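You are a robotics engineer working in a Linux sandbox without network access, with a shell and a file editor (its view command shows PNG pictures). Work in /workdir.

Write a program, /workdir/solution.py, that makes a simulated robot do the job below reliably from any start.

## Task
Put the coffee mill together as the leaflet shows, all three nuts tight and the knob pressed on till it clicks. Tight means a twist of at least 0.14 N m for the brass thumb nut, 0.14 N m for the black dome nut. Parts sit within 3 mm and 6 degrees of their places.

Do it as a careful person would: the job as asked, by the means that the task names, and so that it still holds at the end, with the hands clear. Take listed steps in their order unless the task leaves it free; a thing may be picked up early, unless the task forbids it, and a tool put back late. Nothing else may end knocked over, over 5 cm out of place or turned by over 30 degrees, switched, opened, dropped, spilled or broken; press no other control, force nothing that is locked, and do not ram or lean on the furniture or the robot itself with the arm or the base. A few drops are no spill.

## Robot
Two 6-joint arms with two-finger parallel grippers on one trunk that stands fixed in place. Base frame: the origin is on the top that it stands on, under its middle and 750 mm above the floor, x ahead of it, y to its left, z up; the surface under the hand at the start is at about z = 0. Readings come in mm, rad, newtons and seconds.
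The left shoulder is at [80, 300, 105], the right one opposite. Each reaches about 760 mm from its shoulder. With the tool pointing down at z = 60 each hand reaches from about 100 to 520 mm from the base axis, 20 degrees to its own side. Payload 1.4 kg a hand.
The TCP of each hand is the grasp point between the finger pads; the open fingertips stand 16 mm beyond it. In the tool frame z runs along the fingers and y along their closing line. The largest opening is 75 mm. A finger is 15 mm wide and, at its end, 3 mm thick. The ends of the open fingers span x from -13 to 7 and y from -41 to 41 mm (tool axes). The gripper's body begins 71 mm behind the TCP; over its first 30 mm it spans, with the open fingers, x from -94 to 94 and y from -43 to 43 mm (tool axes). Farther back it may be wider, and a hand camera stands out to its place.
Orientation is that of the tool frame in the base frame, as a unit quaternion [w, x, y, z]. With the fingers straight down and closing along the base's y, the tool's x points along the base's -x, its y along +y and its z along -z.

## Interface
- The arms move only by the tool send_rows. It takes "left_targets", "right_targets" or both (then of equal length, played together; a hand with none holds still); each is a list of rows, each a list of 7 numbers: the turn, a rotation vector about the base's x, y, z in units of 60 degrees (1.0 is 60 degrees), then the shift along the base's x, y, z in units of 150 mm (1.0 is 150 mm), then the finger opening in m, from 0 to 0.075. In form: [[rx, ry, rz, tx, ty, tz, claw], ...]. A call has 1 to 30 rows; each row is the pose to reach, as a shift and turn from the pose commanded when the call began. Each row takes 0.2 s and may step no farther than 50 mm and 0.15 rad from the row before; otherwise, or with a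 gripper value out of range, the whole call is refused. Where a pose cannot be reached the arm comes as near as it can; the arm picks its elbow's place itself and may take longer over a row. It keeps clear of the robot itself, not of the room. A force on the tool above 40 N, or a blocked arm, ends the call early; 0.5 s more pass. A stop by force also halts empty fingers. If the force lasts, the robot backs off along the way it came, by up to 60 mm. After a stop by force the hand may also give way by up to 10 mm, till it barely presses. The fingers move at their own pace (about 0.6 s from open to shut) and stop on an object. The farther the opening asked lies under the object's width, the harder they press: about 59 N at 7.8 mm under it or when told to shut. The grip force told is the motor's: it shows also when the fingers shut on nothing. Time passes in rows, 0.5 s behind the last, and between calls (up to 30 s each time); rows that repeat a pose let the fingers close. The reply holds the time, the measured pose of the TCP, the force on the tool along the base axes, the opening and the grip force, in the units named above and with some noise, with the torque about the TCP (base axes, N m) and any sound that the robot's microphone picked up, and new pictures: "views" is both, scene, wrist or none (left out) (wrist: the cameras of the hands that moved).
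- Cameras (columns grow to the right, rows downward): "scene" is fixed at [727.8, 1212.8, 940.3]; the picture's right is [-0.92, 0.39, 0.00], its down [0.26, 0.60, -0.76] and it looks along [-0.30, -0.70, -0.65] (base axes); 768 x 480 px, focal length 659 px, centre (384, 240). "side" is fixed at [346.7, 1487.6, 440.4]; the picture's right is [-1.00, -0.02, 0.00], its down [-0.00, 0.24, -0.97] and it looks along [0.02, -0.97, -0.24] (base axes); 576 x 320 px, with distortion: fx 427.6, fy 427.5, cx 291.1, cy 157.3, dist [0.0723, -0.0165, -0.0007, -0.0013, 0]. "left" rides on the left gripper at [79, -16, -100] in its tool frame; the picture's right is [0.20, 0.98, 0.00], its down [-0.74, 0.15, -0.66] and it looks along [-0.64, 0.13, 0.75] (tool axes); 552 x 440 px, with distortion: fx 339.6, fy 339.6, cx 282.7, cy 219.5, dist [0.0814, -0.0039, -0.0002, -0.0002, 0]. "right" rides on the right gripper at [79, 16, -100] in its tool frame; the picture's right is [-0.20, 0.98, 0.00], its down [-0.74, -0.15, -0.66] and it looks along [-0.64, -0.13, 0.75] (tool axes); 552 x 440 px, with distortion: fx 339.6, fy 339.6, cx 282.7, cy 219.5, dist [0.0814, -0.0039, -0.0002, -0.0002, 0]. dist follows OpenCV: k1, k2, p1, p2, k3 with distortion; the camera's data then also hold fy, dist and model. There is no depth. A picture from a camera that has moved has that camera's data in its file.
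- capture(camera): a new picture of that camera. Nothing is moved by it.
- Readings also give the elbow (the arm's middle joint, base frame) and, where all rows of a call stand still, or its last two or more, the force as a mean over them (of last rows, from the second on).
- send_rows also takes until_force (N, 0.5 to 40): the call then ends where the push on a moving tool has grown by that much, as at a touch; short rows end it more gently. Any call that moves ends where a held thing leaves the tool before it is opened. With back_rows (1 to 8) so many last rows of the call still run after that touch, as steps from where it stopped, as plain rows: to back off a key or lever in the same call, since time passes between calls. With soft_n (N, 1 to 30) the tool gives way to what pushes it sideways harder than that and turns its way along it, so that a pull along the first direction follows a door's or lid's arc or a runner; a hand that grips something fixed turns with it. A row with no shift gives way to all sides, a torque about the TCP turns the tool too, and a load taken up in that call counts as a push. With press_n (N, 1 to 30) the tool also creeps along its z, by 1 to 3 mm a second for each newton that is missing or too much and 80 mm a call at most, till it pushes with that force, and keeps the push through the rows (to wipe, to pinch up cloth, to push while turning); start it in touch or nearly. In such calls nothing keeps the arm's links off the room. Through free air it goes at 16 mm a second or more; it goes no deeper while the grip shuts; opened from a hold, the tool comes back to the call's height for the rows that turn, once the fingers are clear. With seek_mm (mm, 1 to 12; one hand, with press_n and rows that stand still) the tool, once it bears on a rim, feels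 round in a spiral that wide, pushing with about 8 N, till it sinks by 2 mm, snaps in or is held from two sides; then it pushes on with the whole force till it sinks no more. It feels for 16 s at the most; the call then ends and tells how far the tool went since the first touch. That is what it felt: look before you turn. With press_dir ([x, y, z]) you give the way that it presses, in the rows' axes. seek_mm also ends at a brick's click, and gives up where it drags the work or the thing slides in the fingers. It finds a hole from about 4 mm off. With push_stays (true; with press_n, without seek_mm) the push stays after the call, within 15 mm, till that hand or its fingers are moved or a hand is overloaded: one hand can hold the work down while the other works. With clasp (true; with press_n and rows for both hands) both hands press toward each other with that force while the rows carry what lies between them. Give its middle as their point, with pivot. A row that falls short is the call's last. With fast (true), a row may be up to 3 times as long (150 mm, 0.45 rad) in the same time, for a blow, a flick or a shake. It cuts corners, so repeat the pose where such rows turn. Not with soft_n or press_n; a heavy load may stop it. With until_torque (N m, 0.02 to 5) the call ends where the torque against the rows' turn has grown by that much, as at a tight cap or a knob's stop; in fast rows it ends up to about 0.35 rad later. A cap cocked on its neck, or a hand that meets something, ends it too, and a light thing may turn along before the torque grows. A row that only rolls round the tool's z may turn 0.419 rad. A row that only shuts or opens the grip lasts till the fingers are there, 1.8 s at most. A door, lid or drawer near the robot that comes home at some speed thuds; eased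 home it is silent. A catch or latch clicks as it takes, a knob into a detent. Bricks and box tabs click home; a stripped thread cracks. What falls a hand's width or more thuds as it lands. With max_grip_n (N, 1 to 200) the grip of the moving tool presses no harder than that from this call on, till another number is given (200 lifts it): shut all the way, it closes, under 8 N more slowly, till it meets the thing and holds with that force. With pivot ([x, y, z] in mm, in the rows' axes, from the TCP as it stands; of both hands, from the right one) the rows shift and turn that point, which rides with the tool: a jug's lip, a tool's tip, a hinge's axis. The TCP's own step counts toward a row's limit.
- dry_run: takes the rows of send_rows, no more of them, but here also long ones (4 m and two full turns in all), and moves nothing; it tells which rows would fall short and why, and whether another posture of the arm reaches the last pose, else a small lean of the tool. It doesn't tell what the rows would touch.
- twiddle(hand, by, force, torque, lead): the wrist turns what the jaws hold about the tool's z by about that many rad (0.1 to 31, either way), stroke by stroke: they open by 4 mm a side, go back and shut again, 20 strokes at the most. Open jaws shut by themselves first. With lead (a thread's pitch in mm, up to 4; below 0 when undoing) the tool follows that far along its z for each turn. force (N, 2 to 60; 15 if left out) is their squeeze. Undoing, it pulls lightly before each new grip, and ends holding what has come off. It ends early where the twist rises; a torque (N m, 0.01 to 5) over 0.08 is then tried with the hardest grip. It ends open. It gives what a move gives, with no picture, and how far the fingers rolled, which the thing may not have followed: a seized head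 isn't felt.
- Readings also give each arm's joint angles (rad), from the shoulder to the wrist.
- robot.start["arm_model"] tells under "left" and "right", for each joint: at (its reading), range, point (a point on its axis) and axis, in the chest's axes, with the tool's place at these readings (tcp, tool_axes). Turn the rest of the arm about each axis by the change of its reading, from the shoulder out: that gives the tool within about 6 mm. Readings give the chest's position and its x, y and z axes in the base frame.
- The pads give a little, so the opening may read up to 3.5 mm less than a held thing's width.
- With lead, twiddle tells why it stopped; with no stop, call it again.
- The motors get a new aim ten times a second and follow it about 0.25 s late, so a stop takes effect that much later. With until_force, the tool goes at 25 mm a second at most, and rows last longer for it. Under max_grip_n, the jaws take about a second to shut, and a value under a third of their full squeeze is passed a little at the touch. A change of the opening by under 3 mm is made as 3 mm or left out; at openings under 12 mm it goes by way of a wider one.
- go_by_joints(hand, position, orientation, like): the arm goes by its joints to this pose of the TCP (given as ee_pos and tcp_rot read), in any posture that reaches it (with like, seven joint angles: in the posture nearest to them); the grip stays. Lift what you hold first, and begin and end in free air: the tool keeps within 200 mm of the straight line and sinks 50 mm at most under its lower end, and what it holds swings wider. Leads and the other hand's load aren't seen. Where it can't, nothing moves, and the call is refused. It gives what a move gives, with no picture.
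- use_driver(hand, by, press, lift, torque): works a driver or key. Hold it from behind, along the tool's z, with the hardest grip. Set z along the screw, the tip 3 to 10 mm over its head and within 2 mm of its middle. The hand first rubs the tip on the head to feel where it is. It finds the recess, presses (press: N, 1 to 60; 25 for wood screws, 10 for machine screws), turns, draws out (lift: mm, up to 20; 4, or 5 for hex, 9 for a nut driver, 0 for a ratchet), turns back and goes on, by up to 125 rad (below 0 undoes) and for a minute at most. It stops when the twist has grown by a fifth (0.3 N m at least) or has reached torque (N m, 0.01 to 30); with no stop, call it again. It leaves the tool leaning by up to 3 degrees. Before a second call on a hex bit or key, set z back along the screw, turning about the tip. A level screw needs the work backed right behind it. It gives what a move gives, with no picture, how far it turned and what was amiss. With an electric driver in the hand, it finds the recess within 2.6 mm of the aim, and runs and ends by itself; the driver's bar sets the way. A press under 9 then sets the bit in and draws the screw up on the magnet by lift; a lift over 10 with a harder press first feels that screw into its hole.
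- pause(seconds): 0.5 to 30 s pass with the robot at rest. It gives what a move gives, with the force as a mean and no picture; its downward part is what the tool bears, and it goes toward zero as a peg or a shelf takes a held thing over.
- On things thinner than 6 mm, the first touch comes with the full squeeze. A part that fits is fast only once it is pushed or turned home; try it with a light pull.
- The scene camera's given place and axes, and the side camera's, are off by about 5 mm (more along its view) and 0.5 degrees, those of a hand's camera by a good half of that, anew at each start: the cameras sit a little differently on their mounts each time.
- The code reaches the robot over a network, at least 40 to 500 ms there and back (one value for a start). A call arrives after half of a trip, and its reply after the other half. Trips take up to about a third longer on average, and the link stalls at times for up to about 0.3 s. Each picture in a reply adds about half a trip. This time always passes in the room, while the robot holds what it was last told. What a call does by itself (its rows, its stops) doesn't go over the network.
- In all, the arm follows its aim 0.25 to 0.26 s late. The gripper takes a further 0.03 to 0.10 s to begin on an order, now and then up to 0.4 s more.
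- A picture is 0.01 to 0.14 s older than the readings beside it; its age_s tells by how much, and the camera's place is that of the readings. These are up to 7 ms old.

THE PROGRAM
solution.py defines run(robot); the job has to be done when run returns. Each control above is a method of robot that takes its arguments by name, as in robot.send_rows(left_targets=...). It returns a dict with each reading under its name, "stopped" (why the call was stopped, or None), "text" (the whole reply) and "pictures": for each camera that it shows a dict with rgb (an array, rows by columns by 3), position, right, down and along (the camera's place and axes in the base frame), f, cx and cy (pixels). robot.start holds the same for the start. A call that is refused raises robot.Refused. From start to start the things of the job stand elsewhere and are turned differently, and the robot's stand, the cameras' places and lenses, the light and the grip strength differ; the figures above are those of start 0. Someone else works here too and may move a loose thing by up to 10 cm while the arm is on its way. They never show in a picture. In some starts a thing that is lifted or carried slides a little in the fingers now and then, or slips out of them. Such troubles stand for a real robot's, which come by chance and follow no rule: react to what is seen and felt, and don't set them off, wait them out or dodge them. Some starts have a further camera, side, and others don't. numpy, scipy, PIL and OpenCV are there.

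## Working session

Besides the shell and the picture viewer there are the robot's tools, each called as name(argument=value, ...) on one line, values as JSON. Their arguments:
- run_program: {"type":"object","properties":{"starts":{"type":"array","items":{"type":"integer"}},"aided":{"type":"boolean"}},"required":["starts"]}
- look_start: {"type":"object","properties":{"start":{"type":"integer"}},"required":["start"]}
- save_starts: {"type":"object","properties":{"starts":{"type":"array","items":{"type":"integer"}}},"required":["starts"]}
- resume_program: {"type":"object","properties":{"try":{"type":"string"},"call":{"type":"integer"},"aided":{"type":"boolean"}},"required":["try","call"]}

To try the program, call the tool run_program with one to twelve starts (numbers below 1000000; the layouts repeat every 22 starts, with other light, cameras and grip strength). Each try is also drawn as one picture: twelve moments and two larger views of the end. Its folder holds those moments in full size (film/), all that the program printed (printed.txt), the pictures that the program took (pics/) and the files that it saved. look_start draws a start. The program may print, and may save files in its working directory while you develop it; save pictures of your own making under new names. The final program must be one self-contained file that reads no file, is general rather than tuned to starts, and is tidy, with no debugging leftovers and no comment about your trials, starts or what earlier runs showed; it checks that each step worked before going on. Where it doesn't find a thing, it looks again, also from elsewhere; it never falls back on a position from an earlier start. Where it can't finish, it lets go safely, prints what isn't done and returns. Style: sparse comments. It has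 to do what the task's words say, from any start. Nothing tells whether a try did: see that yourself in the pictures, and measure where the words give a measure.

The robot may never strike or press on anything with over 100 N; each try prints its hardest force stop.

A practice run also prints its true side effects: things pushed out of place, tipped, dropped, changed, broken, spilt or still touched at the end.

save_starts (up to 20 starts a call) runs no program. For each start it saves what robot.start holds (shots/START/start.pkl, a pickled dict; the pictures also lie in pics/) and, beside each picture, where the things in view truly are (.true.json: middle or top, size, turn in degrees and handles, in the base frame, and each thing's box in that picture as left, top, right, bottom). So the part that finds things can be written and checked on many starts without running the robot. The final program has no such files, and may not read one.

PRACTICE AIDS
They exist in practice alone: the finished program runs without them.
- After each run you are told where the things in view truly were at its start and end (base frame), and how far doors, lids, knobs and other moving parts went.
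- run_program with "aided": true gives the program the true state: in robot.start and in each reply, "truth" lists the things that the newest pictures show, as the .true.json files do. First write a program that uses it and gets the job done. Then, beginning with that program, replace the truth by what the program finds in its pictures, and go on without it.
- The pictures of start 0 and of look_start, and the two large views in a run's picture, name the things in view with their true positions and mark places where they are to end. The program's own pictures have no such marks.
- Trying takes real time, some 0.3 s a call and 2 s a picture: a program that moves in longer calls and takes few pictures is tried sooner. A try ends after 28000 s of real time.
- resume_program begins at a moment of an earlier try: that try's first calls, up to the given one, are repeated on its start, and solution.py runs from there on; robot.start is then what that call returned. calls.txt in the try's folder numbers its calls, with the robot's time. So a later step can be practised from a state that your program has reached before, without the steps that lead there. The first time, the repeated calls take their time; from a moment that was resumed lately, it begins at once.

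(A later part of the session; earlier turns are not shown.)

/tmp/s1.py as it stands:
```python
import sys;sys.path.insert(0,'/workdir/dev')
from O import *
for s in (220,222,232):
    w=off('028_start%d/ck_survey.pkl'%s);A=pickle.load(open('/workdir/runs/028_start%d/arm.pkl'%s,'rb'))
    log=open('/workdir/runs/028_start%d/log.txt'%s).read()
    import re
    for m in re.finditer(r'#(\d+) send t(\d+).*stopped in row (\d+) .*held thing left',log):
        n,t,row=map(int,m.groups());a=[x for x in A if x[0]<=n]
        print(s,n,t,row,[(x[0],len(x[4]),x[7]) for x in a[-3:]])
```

```bash
cd /workdir; cat src/80_handling.py
```

```text
# ---------------------------------------------------------------- fitting a held part

SPOTS = np.array([(x, y) for x in np.arange(-4, 4.1, 0.25) for y in np.arange(-4, 4.1, 0.25)])


class Fitting:
    """A held part on its way to its seat. Heights and offsets count from the seat, in its frame."""

    def __init__(self, world, move, seat=None):
        self.world, self.arm, self.thing, self.goal = world, move.arm, move.thing, move.goal
        self.seat = seat or SEATS[self.thing.name]
        self.parent, self.depth = world[self.seat.parent], 9.0 if self.seat.level else 4.5
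        self.spot, self.turn, self.doubt, self.drift = vec(*self.seat.spot), 0.0, 1.0, np.zeros(2)

    def offset(self):
        return twist(self.parent.T @ self.goal @ self.seat.frame, self.thing.T @ self.seat.frame)

    def tool_at(self, height, spot=None, turn=0.0):
        place = flat(*(self.spot if spot is None else spot), self.turn + turn, height)
        return self.parent.T @ self.goal @ self.seat.frame @ place @ inv(self.thing.node.T @ self.seat.frame)

    def joints(self, height, spot=None, rise=0.0, turn=0.0):
        q = self.arm.nearest(lifted(self.tool_at(height, spot, turn), rise), 10 if height > self.seat.clear else 5)
        if q is None:
            raise Stuck(f"the {self.thing.name} cannot be brought to its place")
        return q

    def touched(self, height):
        U = (self.parent.tool() @ (self.goal @ self.seat.frame)).inverse() @ self.thing.tool() @ self.seat.frame
        self.world.belief.tell(U, pose(U.T[:3, 3] * (1, 1, 0) + height * UP, U.T[:3, :3]), (FREE, FREE, 0.5), FREE)

    def sink(self, height):
        """Aim the part at a height. Gives the height that it comes to."""
        now = self.offset()[2]
        self.arm.follow([self.joints(h) for h in np.linspace(now, height, 2 + int(abs(now - height) / 5))[1:]], 6)
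        return self.offset()[2]

    def peck(self, gate):
        """Try the likeliest spots on a rim in turn till the part sinks."""
        centre, play = vec(*self.seat.spot), self.seat.play
        spots = SPOTS * (1, 0.3 if self.seat.level else 1) + centre
        chance = np.exp(-0.5 * np.sum(SPOTS ** 2, 1) / self.doubt ** 2)
        near = cdist(spots, spots) < play + 0.3
        for _ in range(7):
            chance *= 1 - 0.85 * np.exp(-(np.linalg.norm(spots - self.offset()[:2], axis=1) / play) ** 4)
            spot = spots[np.argmax(near @ chance)]
            path = [self.joints(gate + h * self.depth, spot - self.drift) for h in (0.55, 0.55, -0.2, -1)]
            self.arm.follow([self.joints(gate + 0.55 * self.depth, self.offset()[:2])] + path)
            offset = self.offset()
            self.drift += 0.4 * (offset[:2] - spot)
            if offset[2] < gate - 0.4 * self.depth:
                self.spot = offset[:2]
                return True
        return False

    def rub(self, gate):
        """Slide and twirl a part that is already caught on the spindle to and fro, under a light push."""
        arm, point = self.arm, self.thing.node.T[:3, 3]
        twirl = (11 if self.thing.name == "crank" else 3) * DEG
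        for way in self.world.rng.uniform(0, PI) + vec(0, 1.9, 0.9, 2.6, 1.4):
            spot, rows = self.offset()[:2], []
            for push, turn in zip((1, 1, 0, -0.4, -0.7, -1, -1, 0, 0.4, 0.7, 1, 0), (1, 1, 0, -1, -1, 0) * 2):
                q = self.joints(gate - 0.3, spot, turn=turn * twirl)
                rows.append(q + arm.yielded(q, 3 * push * rz(way)[:, 0] - 2 * UP, point))
            arm.play(rows)
            if self.offset()[2] < gate - 1.6:
                self.spot = self.offset()[:2] / 2
                return True
        return False

    def pass_gate(self, gate):
        arm, above = self.arm, gate + 0.7 * self.depth
        caught = self.seat.parent == "spindle" and gate < self.seat.gates[0]
        if self.offset()[2] > above + 2:
            arm.line(self.tool_at(above), 10)
            self.world.watch(arm, self.parent)
        if self.offset()[2] > gate + 1:
            arm.settle(self.tool_at(min(above, self.offset()[2])), 0.6, (self.thing.node.T @ self.seat.frame)[:3, 3],
                       counts=(1, 1, 1 if self.seat.level else 0.2))
        square = caught and self.thing.name == "crank"
        for self.turn in vec(*(0, 25, -25, 0, 45) if square else (0, 0, 1, -1, 0)) * DEG + self.turn:
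            if self.sink(gate - self.depth) < gate - 0.45 * self.depth:
                return True
            self.world.watch(arm, self.parent)
            if self.offset()[2] < gate - 0.7 * self.depth:
                return True
            if abs(self.offset()[2] - gate) < 3:
                self.touched(gate)
            if caught and self.rub(gate) or not square and self.peck(gate):
                return True
            self.doubt *= 1.35
            arm.follow([self.joints(above, self.offset()[:2])])
            self.world.watch(arm, self.parent)
        return False

    def lower(self):
        """Bring the part in as far as it goes by itself."""
        seat, arm = self.seat, self.arm
        self.world.travel(arm, self.joints(seat.clear + 8, rise=RISE * seat.level))
        self.world.watch(arm, self.parent, True)
        if seat.level:
            arm.line(self.tool_at(seat.clear + 10))
            self.world.watch(arm, self.parent)
        for gate in seat.gates:
            if not self.pass_gate(gate):
                return False
        if seat.level:
            self.sink(seat.rest)
            arm.line(self.tool_at(seat.rest, (0, -1)), 6)
            return self.offset()[2] < seat.rest + 12
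        sunk = any(self.sink(seat.rest - k * self.depth) < seat.rest + 2 for k in (0.9, 2))
        return sunk and norm(self.offset()[:2]) < 5.5

    def withdraw(self):
        self.sink(self.seat.clear + 8)

    def press(self):
        """Push straight down, harder step by step, till the part clicks home."""
        arm, point, trim = self.arm, self.thing.node.T[:3, 3], np.zeros(6)
        self.spot = self.offset()[:2]
        for force in range(4, 37, 4):
            if self.snapped():
                break
            if self.offset()[2] < -6:
                self.withdraw()
                self.parent.lose(self.parent.middle)
                raise Stuck(f"the {self.thing.name} has missed its seat")
            q = self.joints(self.offset()[2])
            trim += 0.6 * (q - arm.q)
            arm.play([q + trim + arm.yielded(q, -force * UP, point)], 10)
        arm.play([arm.q], 12)

    def snapped(self):
        return "snap" in self.arm.heard or "click" in self.arm.heard


# ---------------------------------------------------------------- turning a nut

TWIST = 0.2
PITCH = 1.0


class Turning:
    """Strokes of a hand about a nut's axis. Turns count anticlockwise; a tightening stroke goes from hi to lo."""

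    def __init__(self, world, thing, arm, G, stroke, post):
        self.world, self.thing, self.arm, self.G, (self.hi, self.lo), self.post = world, thing, arm, G, stroke, post
        self.seat, self.width = SEATS[thing.name], HOLDS[thing.kind][0].width
        self.opening, self.at, self.height = self.width + 12, self.hi, 0.0
        self.place = np.add(self.seat.place, UP * POCKET * (thing.name == "dome"))

    def tool_at(self, turn, height=0.0):
        return self.world["body"].T @ pose(self.place + (max(self.height - 2, 0) + height) * UP, rz(turn)) @ self.G

    def arc(self, start, end, height=0.0, pace=0.25):
        turns = np.linspace(start, end, 1 + math.ceil(abs(end - start) / pace))[1:]
        path = [self.arm.nearest(self.tool_at(turn, height), 3) for turn in turns]
        if any(q is None for q in path):
            raise Stuck(f"the {self.thing.name} cannot be turned")
        return path

    def enter(self):
        arm, world = self.arm, self.world
        world.open(arm, self.opening)
        for within, height, self.at in itertools.product((0, 12), (34, 26), np.linspace(self.hi, self.lo, 6)):
            T = self.tool_at(self.at, height)
            q = arm.nearest(T, within) if within else arm.solve(T)
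            if q is not None and world.room(arm, [q], self.opening) > 2:
                break
        world.travel(arm, q)
        world.watch(arm, self.thing, True)
        self.height = np.clip(self.thing.node.T[2, 3] - self.seat.place[2], 0, self.seat.rest)
        arm.line(self.tool_at(self.at), within=12)
        world.watch(arm, self.thing)

    def grip(self, turn, force):
        """Go to a turn with open fingers and shut them on the nut; higher up if they catch what is under it."""
        arm = self.arm
        for _ in range(3):
            back = [arm.aim] + (self.arc(self.at, turn) or [arm.nearest(self.tool_at(turn), 20)])
            if not arm.send(back + back[-1:] * 2, [self.opening] * (len(back) + 1) + [0], fast=True, max_grip_n=force):
                raise Stuck(f"the {arm.name} hand is held up")
            self.at = turn
            if arm.width < self.width - 4:
                break
            if arm.width < self.width + 0.55:
                return
            self.height = max(self.height, 2) + 2
        self.thing.lose(self.thing.middle)
        raise Stuck(f"the fingers have lost the {self.thing.name}")

    def stroke(self, start, end, force, pace=0.25, torque=None):
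        """Turn the nut from start to end with this grip. False if the twist stopped the hand."""
        arm, middle = self.arm, (start + end) / 2
        self.grip(start, force)
        turn = self.arc(start, end, -1.0, pace)[:30]
        whole = arm.send(turn, fast=pace > 0.14, **({"until_torque": torque} if torque else {}))
        self.at = middle + rotvec(arm.T[:3, :3] @ self.tool_at(middle)[:3, :3].T)[2]
        self.height -= PITCH * (start - self.at) / (2 * PI)
        return whole or arm.width < self.width - 4

    def tighten(self):
        """Run the nut down in a light grip, then turn it slowly in a firm one till the twist keeps stopping it."""
        strokes, stops = math.ceil(8 * 2 * PI / (self.hi - self.lo)), 0
        for _ in range(strokes):
            if not self.stroke(self.hi, self.lo, 15, torque=0.1):
                break
        for _ in range(strokes + 8):
            stops = 0 if self.stroke(self.hi, self.lo, 200, 0.12, TWIST) else stops + 1
            if stops > 2 and self.hi - self.at < 70 * DEG:
                return True
        return False

    def turn_by(self, angle):
        for part in np.diff(np.linspace(0, angle, 1 + math.ceil(abs(angle) / (self.hi - self.lo)))):
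            start = min(max(self.at, self.lo - min(part, 0)), self.hi - max(part, 0))
            self.stroke(start, start + part, 27)
        self.arm.jaws(self.opening)

    def leave(self):
        self.arm.jaws(self.opening)
        self.world.rise(self.arm, 32)
```

```bash
cd /workdir; cat src/90_job.py
```

```text
# ---------------------------------------------------------------- the job

WEIGHT = 13.0
DROOP = turned(np.eye(4), vec(0, 12.5 * DEG, 0), vec(19.5, 0, 0))


class Job:
    def __init__(self, robot):
        self.world = World(robot)
        self.planner, self.finder, self.undo = Planner(self.world), Finder(self.world), {}
        self.troubles, self.surveyed, self.pointings = 0, False, 0

    # ------------------------------------------------------------ taking and putting down

    def grasp(self, move):
        """Shut the fingers on a thing as planned. False if it isn't where it was thought to be."""
        world, arm, thing, hold, G = self.world, move.arm, move.thing, move.hold, move.G
        was, rise = thing.T, self.planner.rise(thing)
        world.open(arm, hold.opening + 4 * (hold.shut == 0))
        world.travel(arm, arm.nearest(lifted(was @ G, rise), 10))
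        if not world.check(arm, thing) or norm(thing.middle - apply(was, thing.solid.middle)) > 15:
            return False
        path, others = [arm.nearest(lifted(thing.T @ G, h), 2) for h in (15, 0)], world.obstacles(skip=[thing])
        if any(q is None for q in path) or world.room(arm, path, hold.opening, None, others, -2) < -2:
            return False
        arm.opening = hold.opening
        arm.line(lifted(thing.T @ G, min(rise, 22)))
        if not world.look(arm, thing)[thing]:
            world.rise(arm, rise)
            thing.lose(thing.middle)
            return False
        arm.line(lifted(thing.T @ G, 1), 6)
        world.look(arm, thing)
        arm.settle(thing.T @ G, 0.8)
        arm.jaws(hold.shut)
        if abs(arm.width + 1.5 * (1 if hold.shut == 0 else -1) - hold.width) < 4:
            return True
        self.planner.whim += 0.5
        arm.jaws(hold.opening)
        world.rise(arm, rise)
        return False

    def take(self, move):
        world, arm, thing, rise = self.world, move.arm, move.thing, self.planner.rise(move.thing)
        if not self.grasp(move):
            return False
        origin = self.undo[thing].goal if thing.on(world["body"]) and thing in self.undo else thing.T
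        self.undo[thing] = Move(arm, thing, move.hold, move.G, thing.T if thing.name == "body" else origin)
        world.attach(arm, thing, apply(move.G, PAD))
        start, arm.load, arm.heard = arm.T, WEIGHT * (thing.name == "body"), ""
        if not arm.line(lifted(start, rise), 8, 15):
            raise Stuck(f"the {thing.name} is held fast")
        world.watch(arm)
        return True

    def put(self, move):
        """Set the held thing down on the table at the move's goal."""
        world, arm, thing = self.world, move.arm, move.thing

        def tool(height):
            return lifted(move.goal @ inv(thing.node.T), height)

        if thing.name != "body":
            world.travel(arm, arm.nearest(tool(RISE), 15))
        world.look(arm, *world.near(move.goal[:3, 3]))
        arm.line(tool(8), 10, 15)
        for depth in (3, 8):
            arm.line(tool(-depth), 5, 10)
            if thing.T[2, 3] - move.goal[2, 3] > 1.5 - depth:
                break
        self.let_go(arm, move.hold.opening, None)
        world.rise(arm, RISE)
        world.check(arm, thing)

    def let_go(self, arm, opening, parent):
        thing, arm.held, arm.load = arm.held, None, 0.0
        arm.follow([arm.q], 8)
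        if parent:
            thing.hang(parent, spread(1.0, 2.0))
        else:
            thing.lay(thing.T, 2)
        arm.jaws(opening)

    def shift(self, move):
        if self.take(move):
            self.put(move)

    def fetch(self, thing):
        """Get a part into a hand that can fit it; it may have to be brought nearer, turned or freed first."""
        for _ in range(10):
            self.finder.find_lost()
            move = self.planner.to_seat(thing)
            if move and self.take(move):
                return move
            if not move:
                self.rearrange(thing)
        raise Stuck(f"the {thing.name} could not be taken")

    def rearrange(self, thing):
        planner = self.planner
        move = planner.to_spot(thing) or planner.to_clear(thing, planner.can_take)
        if move or not self.nudge(thing):
            move = move or planner.to_clear(thing, planner.nudging)
            if not move:
                raise Stuck(f"the {thing.name} is out of reach")
            self.shift(move)

    def nudge(self, thing):
        """Push or draw a thing over the table. False if there is no way to."""
        world, was, plan = self.world, thing.middle, self.planner.nudging(thing)
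        if not plan:
            return False
        arm, width, T, push = plan
        if not arm.held:
            world.open(arm, width)
        world.travel(arm, arm.nearest(lifted(T, RISE), 10))
        if world.check(arm, thing) and norm(thing.middle - was) < 15:
            T = shifted(T, (thing.middle - was) * (1, 1, 0))
            arm.line(lifted(T, RISE), within=12)
            arm.load = -1.5
            arm.line(T, 8, 12)
            arm.line(shifted(T, push), 7, 12)
            arm.load = 0.0
            world.rise(arm, RISE + 10)
            thing.lose(thing.middle + push / 2)
        return True

    def draw_in(self):
        """Use the spindle, while it is in the hand, as a hook for what lies beyond the fingers' reach."""
        for _ in range(6):
            far = [t for t in self.planner.loose() if self.planner.remoteness(t.middle) > 735]
            if not any(map(self.nudge, far)):
                return
            self.finder.find_lost()

    # ------------------------------------------------------------ the steps

    def place_body(self, body):
        planner = self.planner
        if any(t.parent is body for t in self.world.things.values()):
            planner.site, body.done = body.T, True
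            return
        moved = np.array([planner.choose_site()])
        for _ in range(10):
            self.finder.find_lost()
            blockers = [thing for thing, blocks, _ in planner.in_the_way(planner.site[None], moved) if blocks[0]]
            if blockers:
                self.rearrange(blockers[0])
                continue
            if moved[0]:
                move = planner.to_site(planner.site)
                if not move:
                    break
                if not self.take(move):
                    continue
                move.arm.follow(move.path, 16)
                self.put(move)
                if not body.known or norm(twist(planner.site, body.T) * (1, 1, 1, 150, 150, 150)) > 30:
                    break
            planner.site, body.done = body.T, True
            return
        raise Stuck("the body could not be set in a good place")

    def insert(self, thing):
        """Fetch a part and bring it into its seat; it is still held."""
        move = self.fetch(thing)
        if thing.name == "spindle":
            self.draw_in()
        for _ in range(2):
            fitting = Fitting(self.world, move)
            if fitting.lower() or thing.name == "knob" and fitting.snapped():
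                return move, fitting
            fitting.withdraw()
        raise Stuck(f"the {thing.name} does not go in")

    def release(self, move, fitting, height):
        """Let go of a part, which then comes to rest at this height in its seat."""
        thing, seat = move.thing, fitting.seat
        place = move.goal @ seat.frame @ flat(0, 0, fitting.turn, height) @ inv(seat.frame)
        if thing.name == "crank":
            place = place @ DROOP
        self.let_go(move.arm, move.hold.opening, fitting.parent)
        thing.put(place, spread((0.6, 0.6, 0.4), (0.5, 0.5, 2)), fitting.parent, LOOSE.get(thing.name, spread(1.0, 2.0)))
        self.world.rise(move.arm, 28)
        self.world.watch(move.arm, fitting.parent)

    def seated(self, arm, thing):
        """Whether the camera shows a part in its seat; a crank that isn't screwed down yet droops."""
        if not self.world.check(arm, thing):
            return False
        seat, T, droops = SEATS[thing.name], thing.node.T, thing.name == "crank"
        miss = seat.frame[:3, :3].T @ (T[:3, 3] - seat.place)
        return abs(miss[2] - 3.3 * droops) < 2.4 and norm(miss[:2]) < 2.8 and tilt_of(T) < (16 if droops else 4) * DEG

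    def fit(self, thing):
        if thing.parent is self.world[SEATS[thing.name].parent]:
            arm = self.finder.approach(thing.middle, unit(thing.middle * (1, 1, 0)) - 1.5 * UP, 170, [thing])
            thing.done = bool(arm) and self.seated(arm, thing)
        if not thing.done:
            move, fitting = self.insert(thing)
            self.release(move, fitting, 0.0)
            thing.done = self.seated(move.arm, thing)

    def fit_drawer(self, drawer):
        world, seat = self.world, SEATS["drawer"]
        if drawer.parent is None:
            move, fitting = self.insert(drawer)
            self.release(move, fitting, fitting.offset()[2])
        for beyond in (12, 30, 55):
            arm, poses = self.planner.pushing(drawer)
            world.open(arm, 0)
            world.travel(arm, arm.nearest(poses[0]))
            if not world.check(arm, drawer):
                return
            arm, poses = self.planner.pushing(drawer, arm)
            arm.line(poses[1])
            arm.line(poses[2], 8)
            arm.play([arm.q + arm.yielded(arm.q, world["body"].T[:3, 1] * beyond / 3, (0, 0, 8))], 8)
            gap = (arm.T[:3, 3] - poses[2][:3, 3]) @ -world["body"].T[:3, 1]
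            drawer.put(pose(np.add(seat.place, (0, -max(gap, 0), 0))), spread((1, 3, 0.3), 1), world["body"], spread(2, 2))
            arm.line(shifted(poses[2], world["body"].T[:3, 1] * -(max(gap, 0) + 10)), 10)
            world.rise(arm, RISE)
            world.watch(arm, world["body"])
            if self.seated(arm, drawer):
                drawer.done = True
                return

    def take_on(self, nut):
        """Bring open fingers down round a nut, ready to turn it."""
        world, dome = self.world, nut.name == "dome"
        obstacles = world.obstacles(skip=[nut, world["crank"]] if dome else [nut])
        crank = yaw_of(world["crank"].T) if dome and not nut.fast else None
        plan = self.planner.turning(nut, world["body"].T, obstacles, crank)
        if not plan:
            raise Stuck(f"there is no room to turn the {nut.name}")
        turning = Turning(world, nut, *plan[1:])
        turning.enter()
        return turning

    def fit_nut(self, nut):
        """Screw a nut on. The spindle would spin with the dome nut, so the other hand bars the crank's way."""
        world, seat, crank = self.world, SEATS[nut.name], self.world["crank"]
        if nut.parent is None:
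            move, fitting = self.insert(nut)
            self.release(move, fitting, seat.rest)
        turning = self.take_on(nut)
        helper = world.other(turning.arm)
        if turning.post:
            world.open(helper, 0)
            world.travel(helper, helper.nearest(turning.post[0]), False)
            world.watch(helper, world["hopper"])
            helper.line(turning.post[1])
            crank.lose(crank.middle)
        tight = turning.tighten()
        nut.put(pose(seat.place), spread((0.4, 0.4, 0.3), 0.5), nut.parent, spread((1, 1, 4), 2))
        turning.leave()
        if turning.post:
            helper.line(turning.post[0], 8, 20)
            world.park(helper)
        nut.fast = nut.done = self.seated(turning.arm, nut) and tight

    def swing_crank(self):
        """Turn the crank by its nut to where the leaflet has it."""
        world, crank = self.world, self.world["crank"]
        for _ in range(3):
            if abs(self.crank_error()) < 6 * DEG:
                return
            turning = self.take_on(world["dome"])
            turn = self.crank_error()
            try:
                turning.turn_by(turn)
            finally:
                crank.lose(crank.middle)
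            turning.leave()
            self.finder.find_lost()

    def fit_knob(self, knob):
        if knob.parent is None:
            self.swing_crank()
            move, fitting = self.insert(knob)
        else:
            move = self.grip([knob.T])
            move.goal, move.arm.heard = flat(*SEATS["knob"].place[:2], yaw_of(knob.node.T), SEATS["knob"].place[2]), ""
            self.world.attach(move.arm, knob, apply(move.G, PAD))
            fitting = Fitting(self.world, move)
        try:
            fitting.press()
        finally:
            knob.fast |= fitting.snapped()
            if move.arm.holds and (knob.fast or fitting.offset()[2] < fitting.seat.clear):
                self.release(move, fitting, 0.0 if knob.fast else fitting.offset()[2])
        knob.done = self.seated(move.arm, knob) and knob.fast

    def grip(self, way):
        """Shut the fingers on the knob where it is, in a grip that can follow these poses."""
        ways = np.array([[way[-1], lifted(way[-1], 28)]])
        move = self.planner.choose(self.world["knob"], way[-1:], ways, np.zeros(1), SEATS["knob"])
        if not move or not self.grasp(move):
            raise Stuck("the knob could not be gripped")
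        return move

    def crank_error(self):
        return wrap(yaw_of(self.world["body"].T) - yaw_of(self.world["crank"].T))

    def point_crank(self):
        """Lead the crank round by its knob, toward where the leaflet has it."""
        world, knob = self.world, self.world["knob"]
        turn, axis = np.clip(self.crank_error(), -30 * DEG, 30 * DEG), world["spindle"].T[:3, 3]
        way = [shifted(knob.T, apply(turned(np.eye(4), UP * a, axis), knob.middle) - knob.middle)
               for a in np.linspace(0, turn, 4)[1:]]
        move = self.grip(way)
        arm, G = move.arm, inv(knob.T) @ move.arm.T
        for T in way:
            arm.line(T @ G, 6)
        arm.settle(way[-1] @ G, 1.0, counts=(1, 1, 0))
        arm.jaws(move.hold.opening)
        world.spin(bearing(apply(arm.T @ inv(G), knob.solid.middle) - axis))
        world.rise(arm, 28)
        world.check(arm, world["crank"])

    # ------------------------------------------------------------ the whole

    def put_back(self, move):
        if move.thing.name == "spindle" and tilt_of(move.goal) < 20 * DEG:
            move = Move(move.arm, move.thing, move.hold, move.G, inv(self.world["block"].T) @ move.goal)
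            fitting = Fitting(self.world, move, STAND)
            fitting.lower()
            self.release(move, fitting, 0.0)
        else:
            self.put(move)

    def recover(self):
        """Empty the hands and take them out of the way."""
        world = self.world
        for arm in sorted(world.arms, key=lambda a: a.T[2, 3]):
            thing, arm.load = arm.held, WEIGHT * (arm.held is world["body"])
            if thing and not arm.holds:
                arm.held, arm.load = None, 0.0
                thing.lose(thing.middle)
            elif thing:
                world.rise(arm, 30)
                self.put_back(self.undo[thing])
            elif arm.width > 5 and arm.squeeze > 5:
                arm.jaws(arm.width + 12)
            if norm((arm.q - arm.rest) * LEVER) > 30:
                world.rise(arm, RISE)
        for arm in world.arms:
            world.park(arm)

    def advance(self):
        """Do the first step that is still open. False if there is none."""
        world = self.world
        self.finder.find_lost()
        thing = next((world[name] for name in ("body", *SEATS) if not world[name].done), None)
        if thing:
            steps = {"body": self.place_body, "drawer": self.fit_drawer, "nut": self.fit_nut, "dome": self.fit_nut,
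                     "knob": self.fit_knob}
            steps.get(thing.kind, self.fit)(thing)
            if not thing.done:
                raise Stuck(f"the {thing.name} is not in its place")
        elif abs(self.crank_error()) > (1.5 + self.pointings / 2) * DEG and self.pointings < 8:
            self.pointings += 1
            self.point_crank()
        else:
            return False
        return True

    def attempt(self, action):
        """Whether an action went through."""
        try:
            action()
            return True
        except (Stuck, self.world.robot.Refused) as trouble:
            print(trouble)
            return False

    def work(self):
        if any(arm.held for arm in self.world.arms):
            self.recover()
        if not self.surveyed:
            self.finder.survey()
            self.surveyed = True
        while self.advance():
            self.troubles, self.planner.whim = 0, 0.0

    def run(self):
        for arm in self.world.arms:
            self.attempt(lambda: self.world.wake(arm))
        for _ in range(20):
            if self.attempt(self.work) or self.troubles > 4:
                break
            self.troubles += 1
            self.planner.whim += 0.5
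            self.attempt(self.recover)
        for _ in range(3):
            if self.attempt(self.recover):
                break
        missing = [name for name in SEATS if not (self.world[name].done and self.world[name].known)]
        print("Not in place: " + ", ".join(missing) if missing else "The mill is put together.")


def run(robot):
    Job(robot).run()
```

```bash
cd /workdir; cat dev/H.py dev/F0.py dev/x10.py dev/build.py dev/ed.py dev/O.py dev/lg.sh dev/tb.sh dev/pv.py
```

```text
# ================= dev harness
import pickle, time, os, builtins, sys
np.set_printoptions(precision=2, suppress=True, linewidth=220)
_log = open('log.txt', 'w')
def P_(*a): builtins.print(*a, file=_log, flush=True)
TRUE = {'coffee mill body':'body','grounds drawer':'drawer','ring burr':'ring','burr spindle':'spindle','copper hopper':'hopper','hopper lid':'lid','grind wheel':'wheel','steel crank':'crank','brass thumb nut':'nut','black dome nut':'dome','crank knob':'knob','leaflet':'easel','spindle block':'block'}
class Proxy:
    def __init__(s, robot, n=0): s._r=robot; s.start=robot.start; s.Refused=robot.Refused; s.n=n; s.truth=robot.start.get('truth'); s.t0=time.time(); s.last=None
    def __getattr__(s, k):
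        f=getattr(s._r,k)
        def g(**kw):
            r=f(**kw); s.n+=1
            if r.get('truth'): s.truth=r['truth']
            if k not in('capture','dry_run'):
                s.last=r; h='right' if 'right_targets' in kw and 'left_targets' not in kw else kw.get('hand','left')
                extra=[l for l in r['text'].split('\n') if l!=r['stopped'] and not l.startswith(('stops so far','time_s','left_','right_','chest','left joints','right joints')) and l]
                if VERBOSE or extra or r['stopped']: P_('  #%d %s t%.0f n%d'%(s.n,k[:4],r.get('time_s',0),len(kw.get(h+'_targets',[]))),h[0],r.get(h+'_ee_pos'),'F',r.get(h+'_mean force',r.get(h+'_force')),'T',r.get(h+'_torque'),'w',r.get(h+'_width'),r.get(h+'_grip_force'),r['stopped'] or '',*extra)
            return r
        return g
VERBOSE=False
def f6(d): return np.asarray(d)*[1,1,1,57.3,57.3,57.3]
def draw_(pic, items, name):
    im=(255*(pic.rgb[:,:,::-1]/255.)**.7).astype('uint8'); im=cv2.resize(im,None,fx=2,fy=2,interpolation=cv2.INTER_CUBIC)
    for uv,c in items:
        for u,v in (uv+.5)*2-.5: cv2.circle(im,(int(round(u)),int(round(v))),0,c,-1)
    if pic.size[0]==552: im=im[::-1,::-1]
    os.makedirs('o',exist_ok=True); cv2.imwrite('o/%s.jpg'%name,im,[1,90])
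LAST=[None]
locate0=locate
def locate(*a):
    LAST[0]=f=locate0(*a);return f
measure0=World.measure
def measure(self,pic,camera,thing,arm=None,*a,**k):
    if not hasattr(pic,'n'): pic.n=self.robot.n; pic.items=[]
    before=inv(camera().T)@thing.T; W0=thing.node.T; f=measure0(self,pic,camera,thing,arm,*a,**k); T=inv(camera().T)@thing.T
    o=Outline(pic,thing.solid,T,self.screens(camera().T,arm,thing),1500)
    if len(o.P): pic.items.append((o.place(T)[0],(0,0,255) if f else (255,0,255))); draw_(pic,pic.items,'%04d'%pic.n)
    if f: P_('   see#%d'%pic.n,thing.name,'s%.2f p%.2f'%(f.score,f.part),'inn',f6(twist(before,f.T)).round(1),'MOVED' if f.moved else '')
    elif LAST[0]: P_('   see#%d'%pic.n,thing.name,'FAILED %.2f p%.2f'%(LAST[0].score,o.shown/o.whole),f6(twist(before,LAST[0].T)).round(1))
    return f
World.measure=measure
def bbox_mid(t): return apply(t.T,t.solid.middle)
def versus(w,*names):
    for n in names:
        t=w[n]; c=[x for x in w.robot.truth or [] if TRUE.get(x['name'])==n.split()[0]]
        if c:
            x=min(c,key=lambda x:norm(x['centre']-bbox_mid(t))); P_('   truth',n,x['centre'],x['yaw'],x['tilt'],x['foot_top_z'],'est-true',(bbox_mid(t)-x['centre']).round(1),'yaw %.1f tilt %.1f'%(yaw_of(t.T)/DEG,tilt_of(t.T)/DEG))
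def true_pose(x,solid):
    R=rz(x['yaw']*DEG)
    if TRUE[x['name']]=='knob' and x['tilt']>45: R=R@rx(KNOB_SIGN*x['tilt']*DEG) if KNOB_AXIS=='x' else R@ry(KNOB_SIGN*x['tilt']*DEG)
    T=pose(x['centre']-R@solid.middle,R)
    if x['tilt']<5 and x['foot_top_z'][0]<1: T[2,3]=0
    return T
KNOB_SIGN=1;KNOB_AXIS='y'
def seed(w,layout):
    sys.path.insert(0,'/workdir/dev'); import layouts; k=1
    for x in layouts.LAY[layout]:
        n=TRUE.get(x['name'])
        if n=='nut': n='nut %d'%k; k+=1
        if n: w[n].put(true_pose(x,w[n].solid),spread((1,1,.1),(.1,.1,1)))
    T=w['spindle'].T; w['block'].put(flat(T[0,3],T[1,3],yaw_of(T)),spread((1,1,.1),(.1,.1,1))); w['spindle'].put(pose((0,0,14)),spread((.4,.4,.1),(.5,.5,3)),w['block'],spread((.4,.4,.1),(.5,.5,3)))
def ck(w,name,job=None):
    S=dict(n=w.robot.n,cov=w.belief.cov,nodes=[(n.T,n.total) for n in w.belief.nodes],fixed=list(w.fixed),
      things={k:(t.parent and t.parent.name,t.known,t.done,t.slack) for k,t in w.things.items()},
      arms=[(a.q,a.aim,a.bias,a.visited,a.opening,a.held and a.held.name,(a.held_width,a.load)) for a in w.arms])
    pickle.dump(S,open('ck_%s.pkl'%name,'wb'));save_arm(); P_('== CK',name,'call',w.robot.n,'real %.0f'%(time.time()-w.robot.t0))
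def restore(robot,path):
    S=pickle.load(open(path,'rb')); r=Proxy(robot,S['n']); st=pickle.load(open(os.path.dirname(path)+'/start.pkl','rb')); pickle.dump(st,open('start.pkl','wb'))
    r.start=st; w=World(r); w.belief.cov=S['cov']
    for n,(T,x) in zip(w.belief.nodes,S['nodes']): n.T,n.total=T,x
    by={**w.things,'left':w.left,'right':w.right,None:None}
    for k,(p,kn,d,sl) in S['things'].items(): t=w[k]; t.parent,t.known,t.done,t.slack=by[p],kn,d,sl
    for a,(q,aim,b,v,o,h,g) in zip(w.arms,S['arms']):
        if 'left_ee_pos' in robot.start: a.read(robot.start)
        else: a.width=max(o,20)
        a.q,a.aim,a.bias,a.visited,a.opening,a.held,(a.held_width,a.load)=q,aim,b,v,o,by[h],g
    return w
def fresh(robot):
    pickle.dump(robot.start,open('start.pkl','wb')); return World(Proxy(robot))

ARM=[]
send0=Arm.send
def send(self,aims,*a,**k):
    q0,a0=self.q,self.aim;ok=send0(self,aims,*a,**k);ARM.append((self.robot.n,self.name,q0,a0,np.array(aims),self.q,ok,self.held and self.held.name,self.force,k));return ok
Arm.send=send
def save_arm(): pickle.dump(ARM,open('arm.pkl','wb'))
def layout_of(robot):
    sys.path.insert(0,'/workdir/dev'); import layouts
    b=[x for x in robot.start['truth'] if x['name']=='coffee mill body'][0]
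    return min(range(22),key=lambda k:min(norm(np.subtract(x['centre'],b['centre'])) for x in layouts.LAY[k] if x['name']==b['name']))
# ---- stub finder (truth) and tracing
def tr(cls,name,show=lambda s,r,*a,**k:''):
    f=getattr(cls,name)
    def g(s,*a,**k):
        r=f(s,*a,**k)
        try: x=show(s,r,*a,**k)
        except Exception as e: x='?'+repr(e)
        if x is not None: P_(' ',name,x)
        return r
    setattr(cls,name,g)
def pol(w,T): d=T[:3,3]-w.left.base[:3,3];return '%d/%d/%d'%(math.hypot(*d[:2]),bearing(d)/DEG,yaw_of(T)/DEG)
def mv(m): return m and '%s %s w%.0f lean%.0f q%s'%(m.thing.name,m.arm.name,m.hold.width,math.acos(-m.G[2,2])/DEG,m.arm.solve(m.thing.T@m.G,0))
tr(Planner,'to_seat',lambda s,r,t:mv(r) or 'none '+t.name)
tr(Planner,'to_spot',lambda s,r,t,*a:r and mv(r)+' to '+pol(s.world,r.goal)+' tilt%d'%(tilt_of(r.goal)/DEG) or 'none '+t.name)
tr(Planner,'choose_site',lambda s,r:(r,pol(s.world,s.world['body'].T),pol(s.world,s.site)))
tr(Job,'take',lambda s,r,m:(r,m.thing.name,m.arm.width,'level %.1f/%.1f'%(min(apply(inv(m.hold.frame)@inv(m.thing.T)@m.arm.T,[(-5.4,0,TIP),(5.9,0,TIP)])[:,2]),m.hold.level),'call',s.world.robot.n,'t',s.world.robot.last['time_s'],versus(s.world,m.thing.name)))
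tr(Planner,'nudging',lambda s,r,t,*a:r and (t.name,pol(s.world,t.T),r[0].name,r[1],'lean',math.acos(-r[2][2,2])/DEG,r[2][:3,3],r[3]))
tr(Job,'put',lambda s,r,m:(m.thing.name,f6(twist(m.goal,m.thing.T)).round(1),versus(s.world,m.thing.name)))
tr(Job,'seated',lambda s,r,a,t,*k:(r,t.name,t.node.T[:3,3]-SEATS[t.name].place,'tilt %.1f'%(tilt_of(t.node.T)/DEG),versus(s.world,t.name)))
tr(Fitting,'sink',lambda s,r,h:'%.1f %s F%s'%(h,f6(s.offset()).round(1),s.arm.force))
tr(Fitting,'peck',lambda s,r,g:(g,r,f6(s.offset()).round(1)))
tr(Fitting,'press',lambda s,r:(s.snapped(),f6(s.offset()).round(1)))
tr(Turning,'stroke',lambda s,r,a,b,f,*k,**kk:'%d>%d at %d f%s %s tq %.2f h%.1f w%.1f'%(a/DEG,b/DEG,s.at/DEG,f,r,s.arm.torque[2],s.height,s.arm.width))
tr(Fitting,'rub',lambda s,r,g,*a:(g,r,f6(s.offset()).round(1)))
tr(Turning,'tighten',lambda s,r:(r,s.thing.name,s.arm.name,s.G[2,2]))
def truth_of(w,t,m):
    c=[x for x in w.robot.truth or [] if TRUE.get(x['name'])==t.kind];x=min(c,key=lambda x:norm(x['centre']-m),default=None)
    return x and ((m-x['centre']).round(0),x['yaw'],x['tilt'])
tr(Finder,'note',lambda s,r,t,f,c:(t.name,'worth %.2f'%f.worth,t.middle.round(0),'yaw %.0f tilt %.0f'%(yaw_of(t.T)/DEG,tilt_of(t.T)/DEG),truth_of(s.world,t,t.middle)))
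tr(Finder,'inspect',lambda s,r,t,p,*a:None if t.known else ('NOTHING',t.name,p.round(0),truth_of(s.world,t,p),s.world.robot.n))
tr(Finder,'turn',lambda s,r,t,a:a)
tr(Finder,'recognise',lambda s,r,a,t,*k:None if t.known else (t.name,r and round(r.worth,2),s.world.robot.n))
tr(Finder,'face',lambda s,r,t:('yaw %.0f'%(yaw_of(t.T)/DEG),truth_of(s.world,t,t.middle)))
tr(Finder,'in_seat',lambda s,r,t,st:r and (t.name,t.node.T[:3,3]-st.place,yaw_of(t.node.T)/DEG) or None)
tr(Finder,'follow_up',lambda s,r,v,n:(n,[t.name for t in s.lost()],s.world.robot.n,'real %.0f'%(time.time()-s.world.robot.t0)))
tr(Job,'point_crank',lambda s,r:s.crank_error()/DEG)
tr(Job,'swing_crank',lambda s,r,*a:s.crank_error()/DEG)
tr(Thing,'lose',lambda s,r,p:('LOST',s.name,p.round(0)))
def ck(w,name,job):
    S=dict(n=w.robot.n,cov=w.belief.cov,nodes=[(n.T,n.total) for n in w.belief.nodes],site=job.planner.site,table=w.table,fast={k:(t.fast,t.hint) for k,t in w.things.items()},
      things={k:(t.parent and t.parent.name,t.known,t.done,t.slack) for k,t in w.things.items()},
      arms=[(a.q,a.aim,a.bias,a.visited,a.opening,a.held and a.held.name,(a.held_width,a.load)) for a in w.arms])
    pickle.dump(S,open('ck_%s.pkl'%name.replace(' ',''),'wb'));save_arm(); P_('== CK',name,'call',w.robot.n,'t',w.robot.last['time_s'],'real %.0f'%(time.time()-w.robot.t0))
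def make_job(robot,path=None):
    if path:
        w=restore(robot,path);S=pickle.load(open(path,'rb'));job=Job.__new__(Job);job.world=w;job.planner=Planner(w);job.finder=Finder(w);job.planner.site,w.table=S['site'],S['table'];job.undo={};job.troubles=job.pointings=0;job.surveyed=True;w.wake=lambda a:None
        for k,(f,h) in S.get('fast',{}).items(): w[k].fast,w[k].hint=f,h
    else:
        pickle.dump(robot.start,open('start.pkl','wb'));job=Job(Proxy(robot))
    return job
advance0=Job.advance
def advance(s):
    w=s.world
    if not hasattr(s,'ck0'): s.ck0=1;ck(w,'survey',s)
    n=next((n for n in ('body',*SEATS) if not w[n].done),'end');r=advance0(s);ck(w,n,s);return r
Job.advance=advance
def attempt(s,action):
    import traceback
    try: action();return True
    except (Stuck,s.world.robot.Refused) as e:
        P_('!! TROUBLE',repr(e),'call',s.world.robot.n,' '.join(f.name for f in traceback.extract_tb(e.__traceback__) if f.name not in('g','attempt')));print(e);return False
Job.attempt=attempt
def run(robot):
    job=make_job(robot,globals().get('RESUME'))
    try: job.run()
    finally: save_arm()
    P_('crank error',job.crank_error()/DEG);print('t',job.world.robot.last['time_s'])
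import glob,sys
def source(extra=''):
    return ''.join(open(f).read() for f in sorted(glob.glob('/workdir/src/*.py')))+extra
if __name__=='__main__':
    open('/workdir/solution.py','w').write(source(''.join(open(f).read() for f in sys.argv[1:])))
def sub(f,a,b):
    f='/workdir/'+f;s=open(f).read(); assert s.count(a)==1,(f,a,s.count(a)); open(f,'w').write(s.replace(a,b))
def between(f,a,b,new):
    f='/workdir/'+f;s=open(f).read(); i=s.index(a); j=s.index(b,i) if b else len(s); open(f,'w').write(s[:i]+new+s[j:])
from S import *
os.makedirs('/tmp/off',exist_ok=True);os.chdir('/tmp/off')
exec(open('/workdir/dev/H.py').read())
P_=print
class Fake:
    Refused=Exception
    def __init__(s,start): s.start=start
    def dry_run(s,**k): return {'text':''}
def off(path):
    path='/workdir/runs/'+path
    st=pickle.load(open(os.path.dirname(path)+'/start.pkl','rb'));return restore(Fake(st),path)
def offj(path):
    w=off(path);S=pickle.load(open('/workdir/runs/'+path,'rb'));P=Planner(w);P.site,w.table=S['site'],S['table']
    for k,(f,h) in S.get('fast',{}).items(): w[k].fast,w[k].hint=f,h
    return w,P
def why(w,P,t):
    import collections
    for arm in w.arms:
        way=[t.T,lifted(t.T,P.rise(t))];cost=P.ease(arm,t,[way])[0];C=collections.Counter()
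        for g in np.flatnonzero(np.isfinite(cost)):
            G,op=P.tools[t.kind][g],P.holds[t.kind][g].opening
            path=[arm.solve(T@G,.03) for T in [way[0],lifted(way[0],15),way[1]]]
            if any(q is None for q in path): C['ik']+=1;continue
            base=w.room(arm,path,op,None,[],-2,True)
            each={n:w.room(arm,path,op,None,[(o.solid,o.T)],-2,True) for n,o in w.things.items() if o.known and o is not t}
            n=min(each,key=each.get)
            C[('base',int(base//5*5)) if base<.5 else (n,int(each[n]//5*5)) if each[n]<.5 else 'self' if w.room(arm,path[:2],op,None,[(t.solid,way[0])],-2,True)<-.5 else 'ok']+=1
        print(arm.name,np.isfinite(cost).sum(),dict(C))
#!/bin/bash
# lg.sh run start n [all]
f=runs/$(printf %03d $1)_start$2/log.txt
if [ -n "$4" ]; then sed '/^Traceback/,$d' $f; else sed '/^Traceback/,$d' $f | grep -v "^   see.* s0"; fi | cut -c1-200 | tail -${3:-20}
sed -n '/^Traceback/,$p' $f | grep -E "^  File|Stuck|Error|Slipped" | sed -E 's/.*in //' | grep -v "^g$" | tr '\n' ' '; echo
#!/bin/bash
# tb.sh run start n-th-trouble lines-before
f=runs/$(printf %03d $1)_start$2/log.txt
grep -v "^   see.* s0" $f | sed -E 's/ *stops so far.*//; s/the commanded pose is now the measured one//; s/np.float64//g; s/approached as far as the arm can: //' | grep -vE "^  #.* w [0-9.]+ [0-9.]+ *$" | awk -v n=$3 '{print} /^!! TROUBLE/{k++; if(k==n) exit}' | tail -${4:-8} | cut -c1-${5:-250}
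from V import *
from mont import mont
run=sys.argv[1];a,b=int(sys.argv[2]),int(sys.argv[3]);k=int(sys.argv[4]) if len(sys.argv)>4 else 6
ims=[]
for n,c,pic,qs in pictures(run):
    if a<=n<=b and len(ims)<k:
        im=np.ascontiguousarray((255*(pic.rgb[:,:,::-1]/255.)**.75).astype('uint8')[::(-1 if c!='scene' else 1),::(-1 if c!='scene' else 1)]);cv2.putText(im,str(n),(5,20),0,.7,(0,255,255),2);ims.append(im)
mont(ims,'/workdir/view/a.png',min(3,len(ims)),520,410)
```

```bash
cd /workdir; grep -E "^== CK|^!! TROUBLE" runs/032_start290/log.txt | cut -c1-170; awk '/== CK nut1/{f=1} f' runs/032_start290/log.txt | grep -vE "^  #.* w [0-9.]+ [0-9.]+ *$" | cut -c1-150 | head -90
```

```text
== CK survey call 64 t 288.4 real 675
== CK body call 84 t 328.1 real 729
== CK drawer call 125 t 389.6 real 809
== CK ring call 153 t 434.0 real 868
== CK spindle call 181 t 474.8 real 923
== CK hopper call 228 t 544.3 real 1034
== CK nut 1 call 294 t 709.3 real 1364
!! TROUBLE Stuck('the nut 2 does not go in') call 358 work advance advance fit_nut insert
!! TROUBLE Stuck('the nut 2 does not go in') call 504 work advance advance fit_nut insert
!! TROUBLE Stuck('the nut 2 does not go in') call 652 work advance advance fit_nut insert
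!! TROUBLE Stuck('the nut 2 does not go in') call 728 work advance advance fit_nut insert
!! TROUBLE Stuck('the nut 2 does not go in') call 850 work advance advance fit_nut insert
!! TROUBLE Stuck('the nut 2 does not go in') call 923 work advance advance fit_nut insert
```

```bash
cd /workdir; cat dev/s2.py dev/s1.py; for s in 287 288 289 293 297 303 307; do echo $s; grep -E "^== CK" runs/032_start$s/log.txt | awk '{printf "%s%s:%s/%s ", $3,($4=="call"?"":$4),$(NF-4),$NF}'; echo; done
```

```text
import re,glob,sys
kind=sys.argv[1]
for f in sorted(glob.glob('runs/%s_start*/log.txt'%sys.argv[2])):
    out=None
    for l in open(f):
        m=re.match(r"  take \(True, '(\w+)",l)
        if m or l.startswith(('!!','== CK')):
            if out and len(out)>1: print(f[14:17],' '.join(out)[:int(sys.argv[3])])
            out=[re.search(r'level (\S+)/',l)[1]] if m and m[1]==kind else None
        if out is None: continue
        v=[float(x) for x in re.findall(r'-?\d+\.\d*',l)]
        if l.startswith('  sink') and v[0]<19: out.append('s%.0f(%.1f,%.1f,%.1f)'%tuple(v[:4]))
        if l.startswith('  peck'): out.append('%s(%.1f,%.1f,%.1f)'%('P' if 'True' in l else 'p',*v[1:4]))
        if l.startswith('  press'): out.append('%s(%.1f,%.1f,%.1f)'%('SNAP' if 'True' in l else 'nosnap',*v[:3]))
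import re,glob,numpy as np,collections
kinds='body drawer ring spindle hopper nut lid wheel crank dome knob'.split()
print('start',*['%7s'%k for k in kinds])
for f in sorted(glob.glob('runs/03[12]_start*/log.txt')):
    S=collections.defaultdict(list);F=collections.defaultdict(int)
    for l in open(f):
        m=re.match(r'   see#(\d+) (\w+)( \d)? (s|FAILED )([\d.]+) p([\d.]+)',l)
        if m:
            S[m[2]].append(float(m[5]));F[m[2]]+=m[4]!='s'
    print(f[14:17],' ',*['%3d/%2d%%'%(100*np.median(S[k]),min(99,100*F[k]/len(S[k]))) if S[k] else '       ' for k in kinds])
287
survey:40/482 body:60/559 drawer:104/648 ring:133/697 spindle:161/753 hopper:203/836 nut1:286/1347 nut2:359/1737 lid:389/1787 wheel:422/1842 crank:453/2002 dome:549/3180 knob:621/3351 end:642/3409 end:642/3409 
288
survey:51/577 body:70/652 drawer:119/766 ring:144/816 spindle:172/887 hopper:236/1026 nut1:316/1593 nut2:413/2101 lid:445/2178 wheel:521/2346 crank:554/2423 dome:802/5403 knob:925/5717 end:946/5787 end:946/5787 
289
survey:64/658 body:83/722 drawer:125/803 ring:149/849 spindle:178/911 hopper:219/991 nut1:289/1427 nut2:369/1843 lid:405/1925 wheel:438/2016 crank:469/2145 dome:1028/7964 knob:1107/8165 end:1125/8214 end:1125/8214 
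293
survey:44/511 body:63/577 drawer:108/681 ring:133/736 spindle:156/792 hopper:220/956 nut1:300/1469 nut2:370/1901 lid:403/1965 wheel:433/2023 crank:464/2142 dome:555/3336 knob:639/3538 end:639/3538 
297
survey:45/516 body:89/651 drawer:135/760 ring:182/826 spindle:208/874 hopper:248/966 nut1:326/1380 nut2:423/1890 lid:544/1995 wheel:588/2126 crank:619/2262 dome:754/3512 knob:848/3821 end:874/3881 end:874/3881 
303
survey:57/591 body:100/693 drawer:145/780 ring:172/829 spindle:197/873 hopper:240/968 nut1:345/1461 nut2:410/1806 lid:443/1860 wheel:477/1922 crank:510/2032 dome:605/3195 knob:714/3438 end:714/3438 
307
survey:45/553 body:68/625 drawer:136/797 ring:164/862 spindle:192/929 hopper:259/1094 nut1:367/1621 nut2:453/2186 lid:482/2278 wheel:513/2346 crank:555/2453 dome:653/3690 knob:752/4111 end:773/4194 end:773/4194 
```

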